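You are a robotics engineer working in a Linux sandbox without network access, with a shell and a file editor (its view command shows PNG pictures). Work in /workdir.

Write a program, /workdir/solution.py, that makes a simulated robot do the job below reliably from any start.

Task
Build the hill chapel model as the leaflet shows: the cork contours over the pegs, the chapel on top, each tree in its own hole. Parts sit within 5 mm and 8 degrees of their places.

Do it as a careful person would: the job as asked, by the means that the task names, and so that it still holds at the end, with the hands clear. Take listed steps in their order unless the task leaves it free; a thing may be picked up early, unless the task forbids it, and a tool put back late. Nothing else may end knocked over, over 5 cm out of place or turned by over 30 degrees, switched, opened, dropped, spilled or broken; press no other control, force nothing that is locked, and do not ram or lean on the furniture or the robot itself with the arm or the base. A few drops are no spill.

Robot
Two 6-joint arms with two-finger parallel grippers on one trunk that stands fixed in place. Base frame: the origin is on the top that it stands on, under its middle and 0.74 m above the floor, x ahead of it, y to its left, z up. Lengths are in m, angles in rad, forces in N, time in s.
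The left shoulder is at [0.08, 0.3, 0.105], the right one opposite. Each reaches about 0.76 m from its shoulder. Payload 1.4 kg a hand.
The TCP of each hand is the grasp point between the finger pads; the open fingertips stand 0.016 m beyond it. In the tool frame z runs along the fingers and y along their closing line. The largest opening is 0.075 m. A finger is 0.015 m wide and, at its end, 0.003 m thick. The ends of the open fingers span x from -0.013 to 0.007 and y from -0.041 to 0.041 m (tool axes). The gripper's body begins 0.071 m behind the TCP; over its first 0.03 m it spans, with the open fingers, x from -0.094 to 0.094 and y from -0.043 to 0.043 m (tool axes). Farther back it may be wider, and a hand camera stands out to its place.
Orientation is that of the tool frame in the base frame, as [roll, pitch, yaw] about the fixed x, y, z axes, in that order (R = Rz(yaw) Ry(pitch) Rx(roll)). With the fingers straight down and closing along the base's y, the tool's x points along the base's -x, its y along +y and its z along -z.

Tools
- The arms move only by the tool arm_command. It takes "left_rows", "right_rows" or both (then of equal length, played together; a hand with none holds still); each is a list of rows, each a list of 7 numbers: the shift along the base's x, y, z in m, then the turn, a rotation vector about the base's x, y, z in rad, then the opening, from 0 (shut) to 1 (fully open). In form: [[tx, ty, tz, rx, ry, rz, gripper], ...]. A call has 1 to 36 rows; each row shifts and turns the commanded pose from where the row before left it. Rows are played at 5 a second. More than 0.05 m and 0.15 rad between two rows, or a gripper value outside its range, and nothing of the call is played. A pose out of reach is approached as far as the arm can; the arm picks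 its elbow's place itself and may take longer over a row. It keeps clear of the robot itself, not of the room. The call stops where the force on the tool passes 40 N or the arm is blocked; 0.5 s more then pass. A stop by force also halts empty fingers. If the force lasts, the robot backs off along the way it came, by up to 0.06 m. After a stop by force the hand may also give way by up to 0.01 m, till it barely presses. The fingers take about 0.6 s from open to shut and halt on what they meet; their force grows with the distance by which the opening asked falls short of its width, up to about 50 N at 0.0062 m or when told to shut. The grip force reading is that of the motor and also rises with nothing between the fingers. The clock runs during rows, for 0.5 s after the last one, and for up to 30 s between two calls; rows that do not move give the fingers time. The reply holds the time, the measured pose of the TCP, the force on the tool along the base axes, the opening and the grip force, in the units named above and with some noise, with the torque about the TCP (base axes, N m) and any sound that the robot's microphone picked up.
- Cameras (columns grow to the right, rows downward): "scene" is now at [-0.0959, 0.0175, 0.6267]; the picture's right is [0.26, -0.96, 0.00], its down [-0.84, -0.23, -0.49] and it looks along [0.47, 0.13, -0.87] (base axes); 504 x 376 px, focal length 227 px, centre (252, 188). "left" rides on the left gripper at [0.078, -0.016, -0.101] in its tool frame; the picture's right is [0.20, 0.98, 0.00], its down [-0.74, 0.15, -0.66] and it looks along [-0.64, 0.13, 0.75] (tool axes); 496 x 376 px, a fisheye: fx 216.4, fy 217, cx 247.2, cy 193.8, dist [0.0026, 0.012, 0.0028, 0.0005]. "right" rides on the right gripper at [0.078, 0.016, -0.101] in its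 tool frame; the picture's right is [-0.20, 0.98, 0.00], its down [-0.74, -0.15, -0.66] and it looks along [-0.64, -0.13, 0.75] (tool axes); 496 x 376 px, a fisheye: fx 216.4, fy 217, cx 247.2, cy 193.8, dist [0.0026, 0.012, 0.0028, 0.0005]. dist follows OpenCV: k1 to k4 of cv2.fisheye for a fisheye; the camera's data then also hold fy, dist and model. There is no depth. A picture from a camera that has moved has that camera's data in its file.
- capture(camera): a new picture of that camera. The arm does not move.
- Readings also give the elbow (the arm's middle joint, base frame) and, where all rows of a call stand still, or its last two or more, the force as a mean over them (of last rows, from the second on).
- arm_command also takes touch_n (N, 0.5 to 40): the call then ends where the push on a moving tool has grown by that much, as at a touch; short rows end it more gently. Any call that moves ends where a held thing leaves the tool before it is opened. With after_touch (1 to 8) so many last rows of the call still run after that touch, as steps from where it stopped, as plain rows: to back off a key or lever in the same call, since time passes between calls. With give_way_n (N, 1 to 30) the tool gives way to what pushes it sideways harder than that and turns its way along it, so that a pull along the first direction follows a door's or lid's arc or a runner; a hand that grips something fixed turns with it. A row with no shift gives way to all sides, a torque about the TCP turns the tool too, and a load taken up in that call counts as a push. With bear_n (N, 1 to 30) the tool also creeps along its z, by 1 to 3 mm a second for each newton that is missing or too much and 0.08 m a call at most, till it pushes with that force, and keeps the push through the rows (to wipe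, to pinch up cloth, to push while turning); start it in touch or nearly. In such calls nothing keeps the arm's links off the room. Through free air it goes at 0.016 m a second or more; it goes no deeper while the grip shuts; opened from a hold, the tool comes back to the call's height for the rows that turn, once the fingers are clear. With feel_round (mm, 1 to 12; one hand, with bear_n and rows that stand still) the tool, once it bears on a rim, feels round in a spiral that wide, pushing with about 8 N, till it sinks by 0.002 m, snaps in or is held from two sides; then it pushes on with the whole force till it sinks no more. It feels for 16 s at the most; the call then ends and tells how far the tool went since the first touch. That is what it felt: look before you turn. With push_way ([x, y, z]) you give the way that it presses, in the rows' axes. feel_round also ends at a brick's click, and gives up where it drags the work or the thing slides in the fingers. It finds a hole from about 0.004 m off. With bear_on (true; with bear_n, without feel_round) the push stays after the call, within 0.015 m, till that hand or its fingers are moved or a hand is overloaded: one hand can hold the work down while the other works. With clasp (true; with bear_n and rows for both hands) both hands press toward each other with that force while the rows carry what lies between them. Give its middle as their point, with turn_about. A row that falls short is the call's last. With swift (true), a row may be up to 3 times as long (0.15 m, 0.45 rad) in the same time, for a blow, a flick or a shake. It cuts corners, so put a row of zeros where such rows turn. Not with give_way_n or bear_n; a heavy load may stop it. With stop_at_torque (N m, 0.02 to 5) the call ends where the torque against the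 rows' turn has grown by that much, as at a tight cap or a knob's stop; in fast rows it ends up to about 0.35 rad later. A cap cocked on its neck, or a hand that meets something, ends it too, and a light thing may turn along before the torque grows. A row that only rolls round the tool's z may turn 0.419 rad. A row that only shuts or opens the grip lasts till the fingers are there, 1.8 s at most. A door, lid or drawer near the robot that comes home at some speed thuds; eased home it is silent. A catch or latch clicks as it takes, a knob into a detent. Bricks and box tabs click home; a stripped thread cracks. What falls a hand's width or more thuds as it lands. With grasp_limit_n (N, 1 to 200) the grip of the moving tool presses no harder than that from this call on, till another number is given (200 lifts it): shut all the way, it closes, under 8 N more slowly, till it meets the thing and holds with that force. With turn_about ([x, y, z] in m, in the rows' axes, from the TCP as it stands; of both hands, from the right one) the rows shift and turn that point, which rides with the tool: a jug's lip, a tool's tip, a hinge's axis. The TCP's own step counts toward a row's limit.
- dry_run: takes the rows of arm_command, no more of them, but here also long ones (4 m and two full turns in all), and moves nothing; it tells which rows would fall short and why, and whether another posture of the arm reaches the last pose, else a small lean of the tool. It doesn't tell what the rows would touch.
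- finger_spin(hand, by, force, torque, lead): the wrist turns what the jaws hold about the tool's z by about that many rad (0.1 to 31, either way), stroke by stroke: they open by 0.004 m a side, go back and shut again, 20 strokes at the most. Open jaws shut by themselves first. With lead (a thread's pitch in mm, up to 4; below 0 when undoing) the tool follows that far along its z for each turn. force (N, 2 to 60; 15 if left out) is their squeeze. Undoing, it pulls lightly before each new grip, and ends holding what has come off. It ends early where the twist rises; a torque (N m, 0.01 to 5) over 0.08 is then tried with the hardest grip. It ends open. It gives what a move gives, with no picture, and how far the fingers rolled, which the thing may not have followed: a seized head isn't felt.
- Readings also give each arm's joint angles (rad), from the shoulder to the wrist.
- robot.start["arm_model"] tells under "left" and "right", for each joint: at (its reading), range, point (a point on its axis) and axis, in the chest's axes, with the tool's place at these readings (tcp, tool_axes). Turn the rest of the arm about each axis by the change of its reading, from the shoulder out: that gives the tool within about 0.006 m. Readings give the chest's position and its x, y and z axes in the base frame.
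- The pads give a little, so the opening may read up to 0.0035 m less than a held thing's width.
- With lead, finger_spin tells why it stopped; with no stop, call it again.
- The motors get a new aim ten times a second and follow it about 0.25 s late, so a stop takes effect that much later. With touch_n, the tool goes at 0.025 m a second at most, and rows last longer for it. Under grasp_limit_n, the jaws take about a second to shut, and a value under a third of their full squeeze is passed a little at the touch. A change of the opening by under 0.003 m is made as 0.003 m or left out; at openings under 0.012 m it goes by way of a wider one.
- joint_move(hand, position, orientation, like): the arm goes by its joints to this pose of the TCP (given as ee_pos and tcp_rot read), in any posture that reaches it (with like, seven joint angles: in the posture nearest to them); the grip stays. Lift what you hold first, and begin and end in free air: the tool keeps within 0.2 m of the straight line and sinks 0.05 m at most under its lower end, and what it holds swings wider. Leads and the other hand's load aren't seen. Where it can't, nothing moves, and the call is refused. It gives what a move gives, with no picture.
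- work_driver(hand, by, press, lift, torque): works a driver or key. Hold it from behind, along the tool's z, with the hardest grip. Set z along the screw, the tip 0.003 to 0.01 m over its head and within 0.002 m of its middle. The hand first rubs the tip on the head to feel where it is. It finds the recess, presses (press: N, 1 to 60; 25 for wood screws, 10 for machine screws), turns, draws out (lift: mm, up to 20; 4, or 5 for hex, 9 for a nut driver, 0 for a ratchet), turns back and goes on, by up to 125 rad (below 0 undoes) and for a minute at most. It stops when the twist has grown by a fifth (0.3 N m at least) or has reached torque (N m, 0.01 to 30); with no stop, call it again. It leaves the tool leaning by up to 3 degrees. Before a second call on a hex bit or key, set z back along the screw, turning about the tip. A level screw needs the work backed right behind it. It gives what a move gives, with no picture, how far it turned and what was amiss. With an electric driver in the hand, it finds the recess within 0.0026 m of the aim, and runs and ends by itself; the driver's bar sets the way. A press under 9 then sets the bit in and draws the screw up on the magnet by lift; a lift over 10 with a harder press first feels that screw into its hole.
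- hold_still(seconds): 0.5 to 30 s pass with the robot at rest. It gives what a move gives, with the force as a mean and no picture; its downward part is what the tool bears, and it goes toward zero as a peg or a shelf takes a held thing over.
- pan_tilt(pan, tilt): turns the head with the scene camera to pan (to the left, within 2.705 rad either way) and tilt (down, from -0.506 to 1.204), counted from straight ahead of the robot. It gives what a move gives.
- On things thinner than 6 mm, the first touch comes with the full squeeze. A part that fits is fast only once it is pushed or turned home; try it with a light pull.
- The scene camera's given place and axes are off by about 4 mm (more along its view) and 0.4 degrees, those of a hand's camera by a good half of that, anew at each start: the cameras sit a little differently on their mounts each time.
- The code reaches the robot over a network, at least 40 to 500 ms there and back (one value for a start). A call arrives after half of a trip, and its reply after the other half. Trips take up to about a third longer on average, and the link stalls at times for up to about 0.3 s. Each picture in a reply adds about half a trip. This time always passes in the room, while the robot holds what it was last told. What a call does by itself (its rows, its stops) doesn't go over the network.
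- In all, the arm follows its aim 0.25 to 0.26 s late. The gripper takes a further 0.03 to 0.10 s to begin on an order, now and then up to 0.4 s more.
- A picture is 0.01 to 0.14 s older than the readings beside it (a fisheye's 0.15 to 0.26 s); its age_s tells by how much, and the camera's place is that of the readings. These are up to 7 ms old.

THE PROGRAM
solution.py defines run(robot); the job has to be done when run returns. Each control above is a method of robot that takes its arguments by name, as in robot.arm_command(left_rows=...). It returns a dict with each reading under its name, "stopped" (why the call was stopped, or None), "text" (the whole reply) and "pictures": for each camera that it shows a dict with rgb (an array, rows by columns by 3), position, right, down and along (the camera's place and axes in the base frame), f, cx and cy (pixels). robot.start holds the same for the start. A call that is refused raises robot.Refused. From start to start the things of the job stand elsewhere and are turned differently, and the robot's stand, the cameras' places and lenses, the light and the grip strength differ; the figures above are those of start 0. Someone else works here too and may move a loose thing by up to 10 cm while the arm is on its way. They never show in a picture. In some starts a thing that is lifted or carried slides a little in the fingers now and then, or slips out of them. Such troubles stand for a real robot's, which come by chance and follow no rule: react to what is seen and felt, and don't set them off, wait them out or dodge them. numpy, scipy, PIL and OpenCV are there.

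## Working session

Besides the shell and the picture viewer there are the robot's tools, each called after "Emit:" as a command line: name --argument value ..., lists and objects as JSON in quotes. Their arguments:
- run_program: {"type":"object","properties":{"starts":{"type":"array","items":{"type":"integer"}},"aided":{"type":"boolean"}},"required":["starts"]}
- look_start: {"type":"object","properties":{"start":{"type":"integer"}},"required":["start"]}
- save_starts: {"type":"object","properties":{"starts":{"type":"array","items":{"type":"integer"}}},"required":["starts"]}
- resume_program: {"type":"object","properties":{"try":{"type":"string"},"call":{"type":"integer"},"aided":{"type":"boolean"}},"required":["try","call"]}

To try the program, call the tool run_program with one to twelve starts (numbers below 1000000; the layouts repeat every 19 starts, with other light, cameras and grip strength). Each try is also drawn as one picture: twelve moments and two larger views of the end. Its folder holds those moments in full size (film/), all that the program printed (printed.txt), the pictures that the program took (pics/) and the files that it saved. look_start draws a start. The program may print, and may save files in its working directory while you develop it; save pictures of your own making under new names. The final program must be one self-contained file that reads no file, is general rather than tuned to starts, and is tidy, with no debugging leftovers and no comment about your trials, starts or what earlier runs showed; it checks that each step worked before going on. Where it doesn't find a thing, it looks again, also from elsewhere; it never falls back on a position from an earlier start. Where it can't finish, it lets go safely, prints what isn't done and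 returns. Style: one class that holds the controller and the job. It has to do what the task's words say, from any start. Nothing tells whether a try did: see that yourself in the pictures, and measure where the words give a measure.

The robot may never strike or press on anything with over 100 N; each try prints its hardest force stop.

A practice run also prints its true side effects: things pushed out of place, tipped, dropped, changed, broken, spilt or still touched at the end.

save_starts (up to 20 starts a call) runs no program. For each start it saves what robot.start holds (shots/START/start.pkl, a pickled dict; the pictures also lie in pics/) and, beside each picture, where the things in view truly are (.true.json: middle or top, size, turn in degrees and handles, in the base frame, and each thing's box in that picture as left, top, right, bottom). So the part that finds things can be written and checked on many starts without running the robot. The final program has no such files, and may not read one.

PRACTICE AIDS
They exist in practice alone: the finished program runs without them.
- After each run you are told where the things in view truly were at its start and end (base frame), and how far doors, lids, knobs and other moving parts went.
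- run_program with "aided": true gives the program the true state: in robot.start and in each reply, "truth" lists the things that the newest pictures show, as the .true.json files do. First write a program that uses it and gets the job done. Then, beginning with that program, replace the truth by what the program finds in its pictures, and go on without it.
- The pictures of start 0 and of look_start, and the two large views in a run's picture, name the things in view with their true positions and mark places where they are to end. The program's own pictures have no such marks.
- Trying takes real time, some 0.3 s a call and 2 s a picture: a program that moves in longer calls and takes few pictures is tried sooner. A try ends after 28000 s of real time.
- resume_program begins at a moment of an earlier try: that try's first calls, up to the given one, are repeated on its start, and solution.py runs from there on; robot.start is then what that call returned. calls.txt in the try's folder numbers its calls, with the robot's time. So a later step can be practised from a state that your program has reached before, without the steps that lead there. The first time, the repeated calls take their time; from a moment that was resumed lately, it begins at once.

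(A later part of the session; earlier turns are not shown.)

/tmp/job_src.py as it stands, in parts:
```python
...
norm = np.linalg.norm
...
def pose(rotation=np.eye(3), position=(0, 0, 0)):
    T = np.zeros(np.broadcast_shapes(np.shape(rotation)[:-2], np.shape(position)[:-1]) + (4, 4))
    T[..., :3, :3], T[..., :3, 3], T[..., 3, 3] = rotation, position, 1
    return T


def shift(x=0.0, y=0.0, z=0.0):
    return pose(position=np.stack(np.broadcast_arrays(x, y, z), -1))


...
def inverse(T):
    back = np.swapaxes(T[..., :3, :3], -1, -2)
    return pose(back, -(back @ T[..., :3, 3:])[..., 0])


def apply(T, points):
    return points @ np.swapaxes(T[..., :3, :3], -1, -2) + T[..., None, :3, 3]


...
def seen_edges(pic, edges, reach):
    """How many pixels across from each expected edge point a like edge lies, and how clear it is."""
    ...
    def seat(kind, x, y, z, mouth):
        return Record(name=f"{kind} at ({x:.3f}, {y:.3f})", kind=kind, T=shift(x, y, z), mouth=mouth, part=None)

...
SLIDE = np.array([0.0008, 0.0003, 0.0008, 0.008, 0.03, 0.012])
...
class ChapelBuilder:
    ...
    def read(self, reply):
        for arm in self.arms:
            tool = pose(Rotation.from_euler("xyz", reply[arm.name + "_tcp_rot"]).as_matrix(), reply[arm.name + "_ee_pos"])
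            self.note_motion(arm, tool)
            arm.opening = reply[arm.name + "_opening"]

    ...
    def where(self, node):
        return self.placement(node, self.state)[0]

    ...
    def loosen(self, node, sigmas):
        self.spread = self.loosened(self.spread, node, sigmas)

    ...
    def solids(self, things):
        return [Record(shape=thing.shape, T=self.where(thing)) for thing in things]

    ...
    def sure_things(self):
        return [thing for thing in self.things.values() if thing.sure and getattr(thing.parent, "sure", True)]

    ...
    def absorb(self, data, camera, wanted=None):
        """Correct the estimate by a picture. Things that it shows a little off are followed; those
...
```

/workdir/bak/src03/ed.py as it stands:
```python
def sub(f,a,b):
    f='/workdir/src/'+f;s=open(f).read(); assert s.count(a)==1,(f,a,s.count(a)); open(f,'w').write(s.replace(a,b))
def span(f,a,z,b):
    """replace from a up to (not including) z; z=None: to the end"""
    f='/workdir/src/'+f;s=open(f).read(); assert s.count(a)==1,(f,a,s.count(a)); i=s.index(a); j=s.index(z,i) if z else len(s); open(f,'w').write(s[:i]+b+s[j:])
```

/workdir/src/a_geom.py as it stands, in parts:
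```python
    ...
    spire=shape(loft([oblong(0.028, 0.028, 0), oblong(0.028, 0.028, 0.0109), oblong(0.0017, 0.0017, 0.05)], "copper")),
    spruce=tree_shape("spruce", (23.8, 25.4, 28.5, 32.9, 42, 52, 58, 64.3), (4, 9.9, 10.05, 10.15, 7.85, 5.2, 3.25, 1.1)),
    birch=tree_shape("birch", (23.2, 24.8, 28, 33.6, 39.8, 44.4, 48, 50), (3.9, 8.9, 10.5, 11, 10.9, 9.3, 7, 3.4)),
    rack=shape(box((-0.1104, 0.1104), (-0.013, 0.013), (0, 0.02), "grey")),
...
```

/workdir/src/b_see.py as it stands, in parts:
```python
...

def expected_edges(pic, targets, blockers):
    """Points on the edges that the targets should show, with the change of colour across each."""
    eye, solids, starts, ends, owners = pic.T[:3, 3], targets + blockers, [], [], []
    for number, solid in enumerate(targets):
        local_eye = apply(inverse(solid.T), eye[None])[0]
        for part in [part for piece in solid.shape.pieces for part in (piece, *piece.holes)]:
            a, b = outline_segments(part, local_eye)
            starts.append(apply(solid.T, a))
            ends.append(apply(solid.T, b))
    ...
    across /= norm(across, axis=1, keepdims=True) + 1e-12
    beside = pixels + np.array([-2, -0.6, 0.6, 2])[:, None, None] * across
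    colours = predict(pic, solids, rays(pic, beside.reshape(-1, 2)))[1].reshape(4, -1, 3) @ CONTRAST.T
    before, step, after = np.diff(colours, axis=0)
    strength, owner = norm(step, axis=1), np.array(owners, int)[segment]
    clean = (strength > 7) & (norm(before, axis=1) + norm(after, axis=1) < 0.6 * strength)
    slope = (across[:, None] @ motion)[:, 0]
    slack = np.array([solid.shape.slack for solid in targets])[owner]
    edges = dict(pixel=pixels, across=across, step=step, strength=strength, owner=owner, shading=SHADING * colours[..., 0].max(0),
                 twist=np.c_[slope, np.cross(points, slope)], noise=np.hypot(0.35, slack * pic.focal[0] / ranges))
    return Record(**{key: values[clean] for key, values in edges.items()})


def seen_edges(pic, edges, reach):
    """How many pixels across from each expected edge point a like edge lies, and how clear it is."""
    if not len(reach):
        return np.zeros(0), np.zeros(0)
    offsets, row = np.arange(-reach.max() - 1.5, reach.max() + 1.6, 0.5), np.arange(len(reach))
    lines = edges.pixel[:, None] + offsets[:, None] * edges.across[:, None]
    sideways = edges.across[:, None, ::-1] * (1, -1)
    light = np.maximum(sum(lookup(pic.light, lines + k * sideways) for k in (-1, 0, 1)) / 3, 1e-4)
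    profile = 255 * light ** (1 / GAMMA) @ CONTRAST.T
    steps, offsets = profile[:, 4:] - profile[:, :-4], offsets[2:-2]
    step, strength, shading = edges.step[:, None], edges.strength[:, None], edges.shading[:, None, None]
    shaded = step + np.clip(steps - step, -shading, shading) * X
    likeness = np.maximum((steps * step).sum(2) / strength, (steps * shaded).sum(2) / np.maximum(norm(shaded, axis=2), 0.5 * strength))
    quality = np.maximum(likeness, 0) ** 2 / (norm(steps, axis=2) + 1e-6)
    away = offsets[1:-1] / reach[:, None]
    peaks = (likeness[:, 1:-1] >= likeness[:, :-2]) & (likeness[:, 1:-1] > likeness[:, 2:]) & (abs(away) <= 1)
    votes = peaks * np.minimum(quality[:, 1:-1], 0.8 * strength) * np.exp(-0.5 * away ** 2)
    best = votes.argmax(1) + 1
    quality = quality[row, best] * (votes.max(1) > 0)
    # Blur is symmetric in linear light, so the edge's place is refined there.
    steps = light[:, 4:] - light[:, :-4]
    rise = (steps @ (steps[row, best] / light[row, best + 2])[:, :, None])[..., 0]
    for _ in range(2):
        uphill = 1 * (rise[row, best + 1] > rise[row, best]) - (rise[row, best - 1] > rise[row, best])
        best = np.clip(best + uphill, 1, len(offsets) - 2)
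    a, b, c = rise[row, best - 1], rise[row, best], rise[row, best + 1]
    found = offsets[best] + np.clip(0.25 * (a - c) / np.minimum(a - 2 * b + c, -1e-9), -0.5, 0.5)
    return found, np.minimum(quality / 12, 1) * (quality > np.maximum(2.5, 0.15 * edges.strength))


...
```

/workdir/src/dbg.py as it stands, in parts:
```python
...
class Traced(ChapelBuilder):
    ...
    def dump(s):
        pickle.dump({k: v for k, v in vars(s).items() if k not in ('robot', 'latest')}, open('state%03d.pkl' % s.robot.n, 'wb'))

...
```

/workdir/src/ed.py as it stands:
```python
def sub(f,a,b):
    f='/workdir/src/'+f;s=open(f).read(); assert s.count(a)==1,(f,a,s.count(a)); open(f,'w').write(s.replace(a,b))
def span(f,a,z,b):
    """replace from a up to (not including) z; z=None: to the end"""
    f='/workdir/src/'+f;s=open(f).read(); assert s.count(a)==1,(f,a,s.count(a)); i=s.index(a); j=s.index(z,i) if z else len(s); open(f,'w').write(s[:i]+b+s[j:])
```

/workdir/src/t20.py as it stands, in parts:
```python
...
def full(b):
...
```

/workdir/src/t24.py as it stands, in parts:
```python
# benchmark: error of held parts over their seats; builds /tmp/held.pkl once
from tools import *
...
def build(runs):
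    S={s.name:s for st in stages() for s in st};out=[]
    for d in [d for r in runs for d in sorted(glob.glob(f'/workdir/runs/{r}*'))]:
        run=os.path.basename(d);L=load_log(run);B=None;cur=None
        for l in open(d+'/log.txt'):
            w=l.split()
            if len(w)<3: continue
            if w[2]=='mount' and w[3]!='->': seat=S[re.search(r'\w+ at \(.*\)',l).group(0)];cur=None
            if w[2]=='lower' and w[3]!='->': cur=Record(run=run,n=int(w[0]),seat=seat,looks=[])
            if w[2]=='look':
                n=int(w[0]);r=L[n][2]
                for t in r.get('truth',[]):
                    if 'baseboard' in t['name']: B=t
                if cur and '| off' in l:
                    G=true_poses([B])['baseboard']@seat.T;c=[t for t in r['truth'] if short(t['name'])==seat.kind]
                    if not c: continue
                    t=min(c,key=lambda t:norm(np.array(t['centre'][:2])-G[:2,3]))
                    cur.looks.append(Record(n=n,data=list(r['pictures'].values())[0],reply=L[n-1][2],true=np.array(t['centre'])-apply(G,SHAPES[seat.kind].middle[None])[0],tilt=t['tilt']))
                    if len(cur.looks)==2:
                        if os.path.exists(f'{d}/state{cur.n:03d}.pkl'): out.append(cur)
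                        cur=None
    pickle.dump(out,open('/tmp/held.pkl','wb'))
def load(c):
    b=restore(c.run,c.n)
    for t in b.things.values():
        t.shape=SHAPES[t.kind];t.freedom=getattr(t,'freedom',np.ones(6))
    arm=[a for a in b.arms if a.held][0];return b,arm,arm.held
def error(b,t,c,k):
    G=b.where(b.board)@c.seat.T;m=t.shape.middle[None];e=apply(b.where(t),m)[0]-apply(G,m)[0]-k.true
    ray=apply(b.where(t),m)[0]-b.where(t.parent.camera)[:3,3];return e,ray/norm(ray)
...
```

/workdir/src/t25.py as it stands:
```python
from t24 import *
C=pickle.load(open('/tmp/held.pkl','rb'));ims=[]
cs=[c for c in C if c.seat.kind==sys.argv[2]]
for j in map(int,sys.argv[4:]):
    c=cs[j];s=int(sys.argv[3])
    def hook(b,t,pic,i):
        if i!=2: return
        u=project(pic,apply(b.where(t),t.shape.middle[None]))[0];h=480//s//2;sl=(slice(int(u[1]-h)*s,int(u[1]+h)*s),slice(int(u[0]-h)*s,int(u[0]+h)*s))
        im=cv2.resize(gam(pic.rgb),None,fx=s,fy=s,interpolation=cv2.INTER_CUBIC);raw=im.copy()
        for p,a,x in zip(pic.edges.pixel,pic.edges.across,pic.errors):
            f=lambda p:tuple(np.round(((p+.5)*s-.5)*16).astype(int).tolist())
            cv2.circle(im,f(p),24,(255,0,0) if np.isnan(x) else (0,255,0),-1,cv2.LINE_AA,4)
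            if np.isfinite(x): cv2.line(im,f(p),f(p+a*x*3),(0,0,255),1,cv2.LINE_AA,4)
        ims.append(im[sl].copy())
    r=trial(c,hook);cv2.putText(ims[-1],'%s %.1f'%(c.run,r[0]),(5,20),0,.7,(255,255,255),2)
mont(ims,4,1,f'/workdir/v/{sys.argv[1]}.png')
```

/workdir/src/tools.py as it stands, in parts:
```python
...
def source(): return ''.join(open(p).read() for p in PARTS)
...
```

View /workdir/v/c29.png

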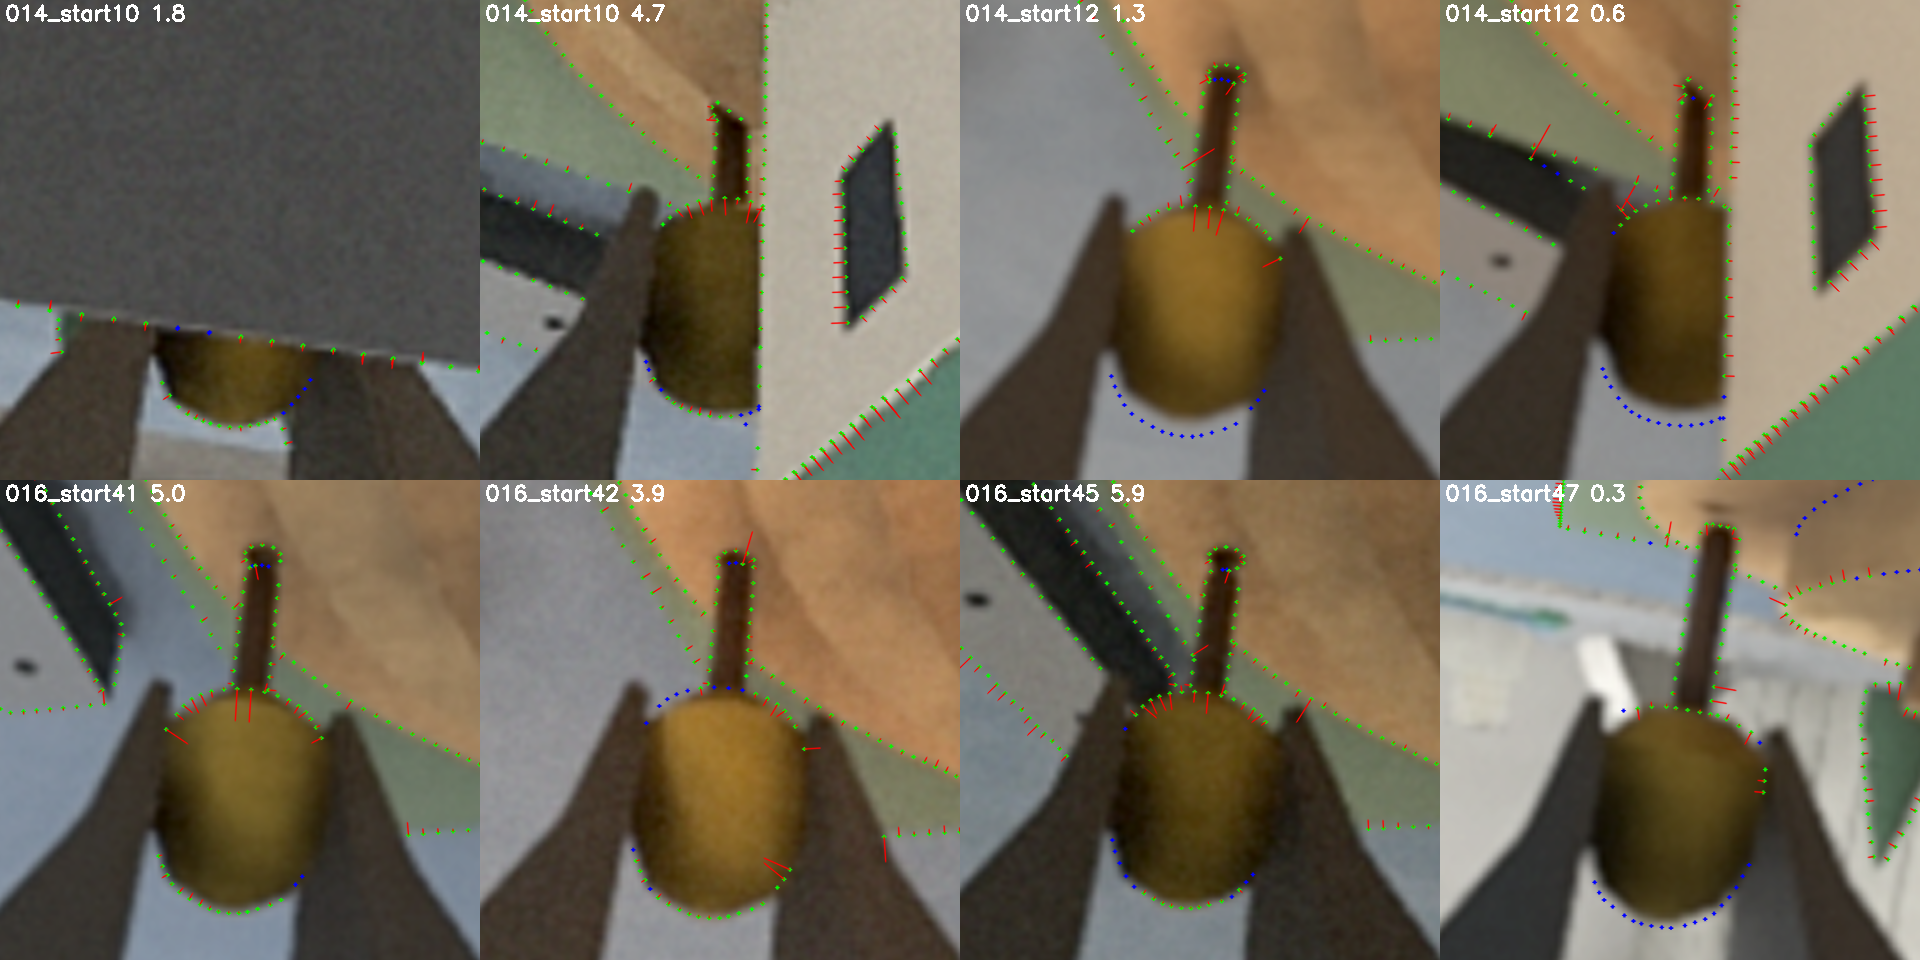

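```bash
cd /workdir/src; export OMP_NUM_THREADS=1; sed -i "s/reply=L\[n-1\]\[2\]/reply=[x[2] for x in L[:n] if x[0]!='capture'][-1]/" t24.py; python3 t24.py build 014 016; cat > t26.py <<'E'
from t24 import *
import matplotlib; matplotlib.use('Agg'); import matplotlib.pyplot as plt
C=pickle.load(open('/tmp/held.pkl','rb'))
src=source();a=src.index('def expected_edges');z=src.index('def seen_edges');exec(src[a:z].replace("edges = dict(pixel=pixels,","edges = dict(point=points, slope=slope, pixel=pixels,").replace('def expected_edges','def ee'))
fig,ax=plt.subplots(2,2,figsize=(18,10));res={}
for row,kind in enumerate(('birch','spruce')):
    out=[]
    for c in C:
        if c.seat.kind!=kind: continue
        b,arm,t=load(c)
        for k in c.looks:
            b.read(k.reply);b.loosen(t,SLIDE);pic=b.absorb(k.data,arm.camera,t);t.sure=True
            e,ray=error(b,t,c,k);T=pose(position=-ray*(e@ray))@b.where(t);T=shift(z=-(e-ray*(e@ray))[2]*0)@T
            others=[x for x in b.sure_things() if x is not t]
            E=ee(pic,[Record(shape=t.shape,T=T)],pic.blockers+b.solids(others))
            if len(E.owner)<25: continue
            x,cl=seen_edges(pic,E,np.full(len(E.owner),6.));P=apply(inverse(T),E.point);n=E.slope@T[:3,:3];sc=norm(n,axis=1);n/=sc[:,None]
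            cen=np.c_[0*P[:,:2],np.where(P[:,2]>.0225,.037,np.clip(P[:,2],.004,1))];sg=np.sign(((P-cen)*n).sum(1));n*=sg[:,None]
            side=(e-ray*(e@ray))@T[:3,:3]
            m=cl>.5;out+=list(np.c_[np.degrees(np.arcsin(n[:,2])),(sg*x/sc+0*n@side)*1e3,P[:,2]*1e3,(sg*x/sc+n@side)*1e3,norm(P[:,:2],axis=1)*1e3][m])
    o=np.array(out);res[kind]=o;cr=(o[:,2]>22.5)&(o[:,4]>2.6)|(o[:,2]>40)
    for col,j in enumerate((1,3)):
        ax[row,col].scatter(o[cr,0],o[cr,j],c=o[cr,2],s=6);ax[row,col].scatter(o[~cr,0],o[~cr,j],c='r',s=4);ax[row,col].grid();ax[row,col].set_ylim(-4,3);ax[row,col].set_title(kind+(' lateral by fit',' lateral by truth')[col])
plt.tight_layout();plt.savefig('/workdir/v/c30.png',dpi=80)
E
python3 t26.py
```

```text
Traceback (most recent call last):
  File "/workdir/src/t26.py", line 2, in <module>
    import matplotlib; matplotlib.use('Agg'); import matplotlib.pyplot as plt
    ^^^^^^^^^^^^^^^^^
ModuleNotFoundError: No module named 'matplotlib'
```

View /workdir/v/c30.png

```text
The path /workdir/v/c30.png does not exist. Please provide a valid path.
```

```bash
cd /workdir/src; export OMP_NUM_THREADS=1; python3 - <<'E'
s=open('t26.py').read()
s=s.replace("import matplotlib; matplotlib.use('Agg'); import matplotlib.pyplot as plt\n","").replace("fig,ax=plt.subplots(2,2,figsize=(18,10));res={}","res={}")
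s=s[:s.index("    for col,j in enumerate")]+'''    print(kind,'trunk side %.2f foot %.2f'%(np.median(o[~cr&(abs(o[:,0])<20),1]),np.median(o[~cr&(o[:,0]<-25),1])))
    for lo in range(-90,90,10):
        m=cr&(o[:,0]>=lo)&(o[:,0]<lo+10)
        if m.sum()>4: print(lo+5,m.sum(),'z %.0f r %.1f'%(np.median(o[m,2]),np.median(o[m,4])),np.percentile(o[m,1],[25,50,75]).round(1),np.percentile(o[m,3],[25,50,75]).round(1))
pickle.dump(res,open('/tmp/prof.pkl','wb'))
'''
open('t26.py','w').write(s)
E
python3 t26.py
```

```text
birch trunk side -0.01 foot -0.22
-85 12 z 23 r 3.9 [-0.1 -0.   0.1] [-0.7 -0.6 -0.5]
-75 12 z 24 r 6.5 [-0.6 -0.2  0. ] [-1.2 -0.8 -0.5]
-65 12 z 25 r 8.9 [-0.3 -0.2 -0.1] [-1.  -0.8 -0.7]
-55 240 z 25 r 8.9 [-0.8 -0.5 -0.2] [-1.8 -1.4 -1.1]
-45 173 z 25 r 8.9 [-0.9 -0.7 -0.3] [-1.8 -1.5 -1.1]
-35 103 z 25 r 8.9 [-0.7 -0.5 -0.2] [-1.5 -1.1 -0.9]
-25 115 z 26 r 9.4 [-0.8 -0.3 -0.1] [-1.3 -0.9 -0.6]
-5 74 z 31 r 10.9 [-1.  -0.4 -0.2] [-1.4 -0.9 -0.5]
5 21 z 36 r 11.1 [-1.2 -1.   0.1] [-1.4 -1.1  0.1]
15 13 z 44 r 9.7 [-0.6 -0.5 -0.3] [-0.7 -0.2  0.6]
25 21 z 44 r 9.3 [-0.6 -0.4 -0.3] [-0.3  0.1  0.3]
35 121 z 46 r 8.2 [-0.6 -0.4 -0.3] [-0.2  0.1  0.4]
45 51 z 48 r 7.0 [-0.9 -0.7 -0.5] [-0.4 -0.2  0.2]
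55 89 z 48 r 7.0 [-1.1 -1.  -0.8] [-0.5 -0.2  0.1]
65 223 z 50 r 4.3 [-1.  -0.9 -0.8] [-0.4 -0.1  0.1]
75 51 z 50 r 3.4 [-1.1 -1.  -0.9] [-0.4 -0.2 -0. ]
spruce trunk side 0.02 foot 0.22
-65 9 z 25 r 9.9 [-0.1 -0.1 -0.1] [0.9 1.  1.1]
-55 121 z 25 r 9.9 [-0.   0.   0.1] [0.2 0.5 0.9]
-45 452 z 25 r 9.9 [0.  0.1 0.2] [0.2 0.5 0.9]
-35 186 z 25 r 9.9 [0.1 0.2 0.3] [0.3 0.6 1. ]
-25 72 z 25 r 9.9 [-0.1  0.1  0.2] [0.1 0.3 0.9]
-15 14 z 25 r 9.9 [-0.1  0.1  2.4] [-0.1  0.1  3.3]
-5 8 z 27 r 10.1 [0.8 0.9 1.5] [0.5 0.9 1.7]
15 1671 z 56 r 4.0 [-0.1  0.1  0.2] [-0.6 -0.1  0.3]
```

```bash
cd /workdir/src; export OMP_NUM_THREADS=1; python3 - <<'E'
from ed import *
sub('a_geom.py','(23.2, 24.8, 28, 33.6, 39.8, 44.4, 48, 50), (3.9, 8.9, 10.5, 11, 10.9, 9.3, 7, 3.4)','(23.3, 25.2, 28.2, 33.6, 39.5, 44, 47.2, 49.1), (3.9, 8.4, 10.2, 10.7, 10.5, 9.05, 6.6, 2.9)')
sub('a_geom.py','(23.8, 25.4, 28.5, 32.9, 42, 52, 58, 64.3), (4, 9.9, 10.05, 10.15, 7.85, 5.2, 3.25, 1.1)','(24, 25.6, 28.7, 33.1, 42.3, 52.4, 58.4, 64.7), (4, 10.1, 10.2, 10.25, 7.9, 5.25, 3.3, 1.1)')
E
(python3 t26.py > /tmp/a.txt 2>&1 & python3 t24.py birch spruce nave; wait; cat /tmp/a.txt); python3 - <<'E'
import glob,re,numpy as np
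for d in sorted(glob.glob('/workdir/runs/01[346]*')):
    held=False;k=0;out=[]
    for l in open(d+'/log.txt'):
        w=l.split()
        if len(w)<3: continue
        if w[2] in('put',) and w[3]!='->': held=True;k=0;name=w[4]
        if w[2] in('mount','plan','take','approach'): held=False
        if w[2]=='glide' and held and float(w[-1])>0 and k and abs(float(w[-1])-op)>3: held=False
        if w[2]=='glide': op=float(w[-1])
        if held and w[2]=='look' and 'upd' in l:
            u=np.array(l.split('upd')[1].split()[:6],float);k+=1
            if name not in('largest','large','medium','small','smallest') and (abs(u[:3]).max()>3 or abs(u[3:]).max()>4) or abs(u[3:]).max()>2.5 and name in('largest','large','medium','small','smallest'): out.append('%s:%s#%d %s'%(w[0],name,k,u.round().astype(int).tolist()))
    print(d[-11:],' '.join(out)[:400])
E
```

```text
birch mean 0.1 sd 0.7 side 1.0 | 2 0 1 1 0 0 -0 1 -1 0 0 0 -0 -0 -0 0 -0 -0 0 -0 0 2 -1 0 -1 -1 -0 -1 -0
spruce mean -0.2 sd 0.9 side 0.8 | -1 -2 -1 1 0 -0 -1 -0 -1 0 -0 0 0 -1 -1 -0 -1 0 1 -0 -1 1 1 0 1 -1 -1 -1 1 2 1 -1 1 -1 1 -1 0 -1 0
nave mean 0.8 sd 1.5 side 0.9 | -0 3 1 1 -0 2 2 2 2 2 3 2 1 -2 2 1 0 1 -0 -3 -1 1 1 -2 1
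birch trunk side -0.01 foot -0.06
-85 12 z 23 r 3.9 [-0.1 -0.   0.1] [-0.6 -0.5 -0.5]
-65 20 z 25 r 7.7 [-0.1  0.2  0.5] [-0.6 -0.4 -0.2]
-55 219 z 25 r 8.4 [-0.3  0.2  0.5] [-1.4 -0.9 -0.5]
-45 213 z 25 r 8.4 [-0.2 -0.1  0.1] [-1.2 -0.9 -0.6]
-35 241 z 26 r 8.9 [-0.   0.2  0.4] [-0.8 -0.5 -0.2]
-25 33 z 28 r 10.2 [-0.9 -0.1  0.3] [-1.5 -0.8 -0.3]
-5 86 z 31 r 10.6 [-0.7 -0.2  0. ] [-1.  -0.6 -0.3]
5 48 z 37 r 10.7 [-1.5 -0.6  0.1] [-1.4 -0.9  0.1]
15 23 z 43 r 9.4 [-0.3 -0.2 -0.1] [-0.5  0.   0.6]
25 17 z 44 r 9.0 [-0.1 -0.1 -0.1] [0.2 0.4 0.9]
35 104 z 46 r 7.9 [0.  0.1 0.2] [0.6 0.8 1.2]
45 50 z 47 r 6.5 [-0.1  0.   0.2] [0.5 0.8 1.2]
55 114 z 47 r 6.6 [-0.2 -0.1 -0. ] [0.4 0.7 1. ]
65 251 z 49 r 3.9 [-0.2 -0.1  0. ] [0.7 0.9 1.1]
75 18 z 49 r 2.9 [-0.4 -0.2 -0.1] [0.8 1.  1.1]
spruce trunk side 0.01 foot 0.15
-65 9 z 26 r 10.1 [-0.2 -0.1 -0.1] [1.  1.1 1.2]
-55 111 z 26 r 10.1 [-0.2 -0.1 -0. ] [0.3 0.5 0.9]
-45 464 z 26 r 10.1 [-0.1  0.   0.1] [0.2 0.5 0.8]
-35 204 z 26 r 10.1 [0.  0.1 0.2] [0.3 0.6 0.9]
-25 73 z 26 r 10.1 [-0.3 -0.   0.1] [0.  0.3 0.8]
-15 16 z 26 r 10.1 [-0.2 -0.1  0.8] [-0.   0.4  1.8]
15 1670 z 56 r 4.1 [-0.2 -0.   0.1] [-0.7 -0.3  0.1]
/013_start0 311:spruce#1 [-2, -1, -2, 1, -7, -1] 388:spruce#1 [-3, -1, -1, 1, -8, -1] 434:spruce#1 [-3, 0, -1, -1, -7, 1]
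/013_start2 
/013_start5 
014_start10 222:spruce#1 [-2, 1, -2, -2, -4, 1] 269:spruce#1 [-2, 0, -2, 0, -5, 0] 307:spruce#1 [-2, 1, -1, -1, -4, 0]
014_start12 247:spruce#1 [-3, 0, 1, 0, -5, 0] 329:spruce#1 [-2, 0, 0, 0, -4, 0] 350:spruce#1 [-2, 0, -1, -1, -5, 0]
014_start16 238:spruce#1 [-2, 0, -2, -1, -5, 0] 283:spruce#1 [-3, 0, 0, 0, -5, 0] 323:spruce#2 [-2, 0, -1, -1, -5, 0]
014_start17 
014_start19 250:spruce#1 [-2, 0, 0, 1, -5, -1] 297:spruce#1 [-2, 0, -1, -1, -4, 0] 356:birch#1 [-5, 0, -1, 1, -6, 0]
014_start21 
014_start25 
014_start26 212:spruce#1 [-3, 0, -1, 0, -5, 0] 258:spruce#1 [-1, 0, -1, 0, -4, 0] 279:spruce#2 [-2, 0, -1, -1, -5, 0]
014_start27 254:spruce#1 [-2, 0, -1, 0, -4, 0] 312:spruce#1 [-2, 0, -1, 0, -4, 0]
/014_start6 259:spruce#1 [-3, 1, 0, -1, -5, 1] 306:spruce#1 [-2, 0, -1, 0, -5, 0] 326:spruce#1 [-2, 0, -1, 0, -4, 0]
/014_start7 
/014_start8 267:spruce#1 [-3, 0, 0, 0, -5, 0] 335:spruce#1 [-2, 1, 0, -2, -5, 1]
016_start39 
016_start41 244:spruce#1 [-3, 1, 0, -2, -5, 2]
016_start42 256:tower#1 [3, 0, 4, 0, -3, 0] 320:spruce#1 [-3, 0, -2, -1, -6, 0]
016_start43 
016_start45 213:spruce#1 [-3, 0, 0, 1, -5, -1] 233:birch#1 [-3, 1, 1, -1, 1, 1]
016_start47 405:spruce#1 [-3, 0, 0, -1, -6, 0] 560:spruce#1 [-2, 1, 0, 0, -4, 0] 612:spruce#1 [-2, 0, -1, 0, -4, 0]
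016_start49 289:spruce#2 [-3, 0, 1, 0, -6, 0] 357:spruce#1 [-2, 0, 0, 0, -5, 0]
016_start51 300:spruce#1 [-2, 0, -2, -1, -4, 0]
016_start52 311:spruce#1 [-3, -1, 1, 0, -5, 0]
016_start53 161:nave#1 [2, 0, -3, 0, 1, 1] 252:nave#4 [0, 0, 0, 0, 6, 0] 335:spruce#1 [-2, 1, -2, -1, -4, 0]
016_start55 227:spruce#1 [-3, 0, -2, 0, -5, 0]
016_start56 177:nave#4 [-1, 0, 0, 0, 8, -1] 270:spruce#1 [-3, 1, 0, -1, -5, 0]
```

```bash
cd /workdir/src; export OMP_NUM_THREADS=1; grep -A27 "mount nave" ../runs/016_start53/log.txt | cut -c1-200 | sed 's/  */ /g'; python3 t25.py c30 nave 3 0 1 10 11 14 15 20 21
```

```text
149 289 mount nave nave at (0.025, 0.000)
149 289 plan nave left at [-5.3 0. 21.2] z [ 0.4 0. -0.9] hard 0.8 spot None
149 289 approach left nave
150 298 travel right True [ 0.5 -17.2 64.2 85.9 0. 0. ] err [ 6.2 3.6 -12. -6. -9. 8.7]
151 303 travel left True [-37. 43.5 54.4 69.3 21.2 -62.8] err [ 1.4 -1.7 9.5 -7.9 -7.5 -1. ]
152 303 look 0.89 nave 117/128 | upd -0.6 0.3 0.2 0.0 -0.0 0.1
152 303 reach_in left nave
153 306 glide -2.6 -1.3 -1.7 0.2 0.4 -0.6 F [-1. -0. 2.] open 53.1
154 306 look 0.81 baseboard 39/84 nave 128/182 | upd -0.4 1.0 0.2 -0.0 0.0 0.1
155 308 settle -2.7 -2.4 -1.7 0.2 0.3 -0.5 => -1.7 0.2 0.4 0.8 -0.3 0.1 n 1 F [ 6. -5. -0.]
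156 310 glide 0.1 1.5 1.3 0.4 -0.2 0.3 F [-1. -0. 1.] open 53.1
157 311 settle 0.1 1.5 1.3 0.4 -0.2 0.3 => 0.8 0.2 -0.3 -0.1 -0.2 0.1 n 1 F [ 2. -1. 2.]
157 311 pinch left nave
159 315 glide 1.6 5.0 -0.5 0.1 0.3 0.3 F [-0. 1. -2.] open 32.1
159 315 put left nave at (0.025, 0.000)
159 315 carry left
160 319 travel left True [-16.1 -3.3 97.1 72.6 21.4 -61.6] err [ 1.7 11.5 -6.6 4.7 0.3 3.2]
161 319 look 0.81 small 28/57 nave 115/159 | upd 2.4 0.4 -3.2 0.5 1.0 0.9
161 319 lower left
162 322 glide 1.4 -1.8 0.2 -0.1 0.1 0.1 F [ 0. -2. 1.] open 32.1
163 322 look 0.78 small 46/89 nave 87/167 | upd -0.1 0.0 -0.0 -0.0 -0.0 0.0 | off 1.3 -2.2 18.6 -0.1 0.2 0.0
165 326 settle 1.3 -2.2 3.6 -0.1 0.2 0.0 => -0.6 -0.6 0.0 0.6 1.1 -0.0 n 2 F [ 0. -1. -1.]
166 326 look 0.77 small 49/91 nave 85/168 | upd -0.0 0.0 0.0 -0.0 -0.0 0.0 | off 0.1 -0.6 14.3 0.6 1.0 -0.0
170 332 settle 0.1 -0.6 -0.2 0.6 1.0 -0.0 => -0.2 -0.3 0.2 0.6 0.9 0.5 n 4 F [-0. 1. -2.]
171 334 settle -0.2 -0.3 6.7 0.6 0.9 0.5 => 0.6 -0.5 6.2 0.2 -0.7 0.2 n 1 F [ 2. -1. 4.]
172 336 glide 1.0 0.0 15.7 0.1 -1.8 -0.3 F [-2. -0. 12.] open 32.2
174 339 shove 4 2.0 0.4 13.5 -0.0 -2.1 -0.1 F [-1. -0. 13.]
176 342 shove 8 2.4 0.5 13.4 -0.0 -2.1 0.0 F [-3. -1. 15.]
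```

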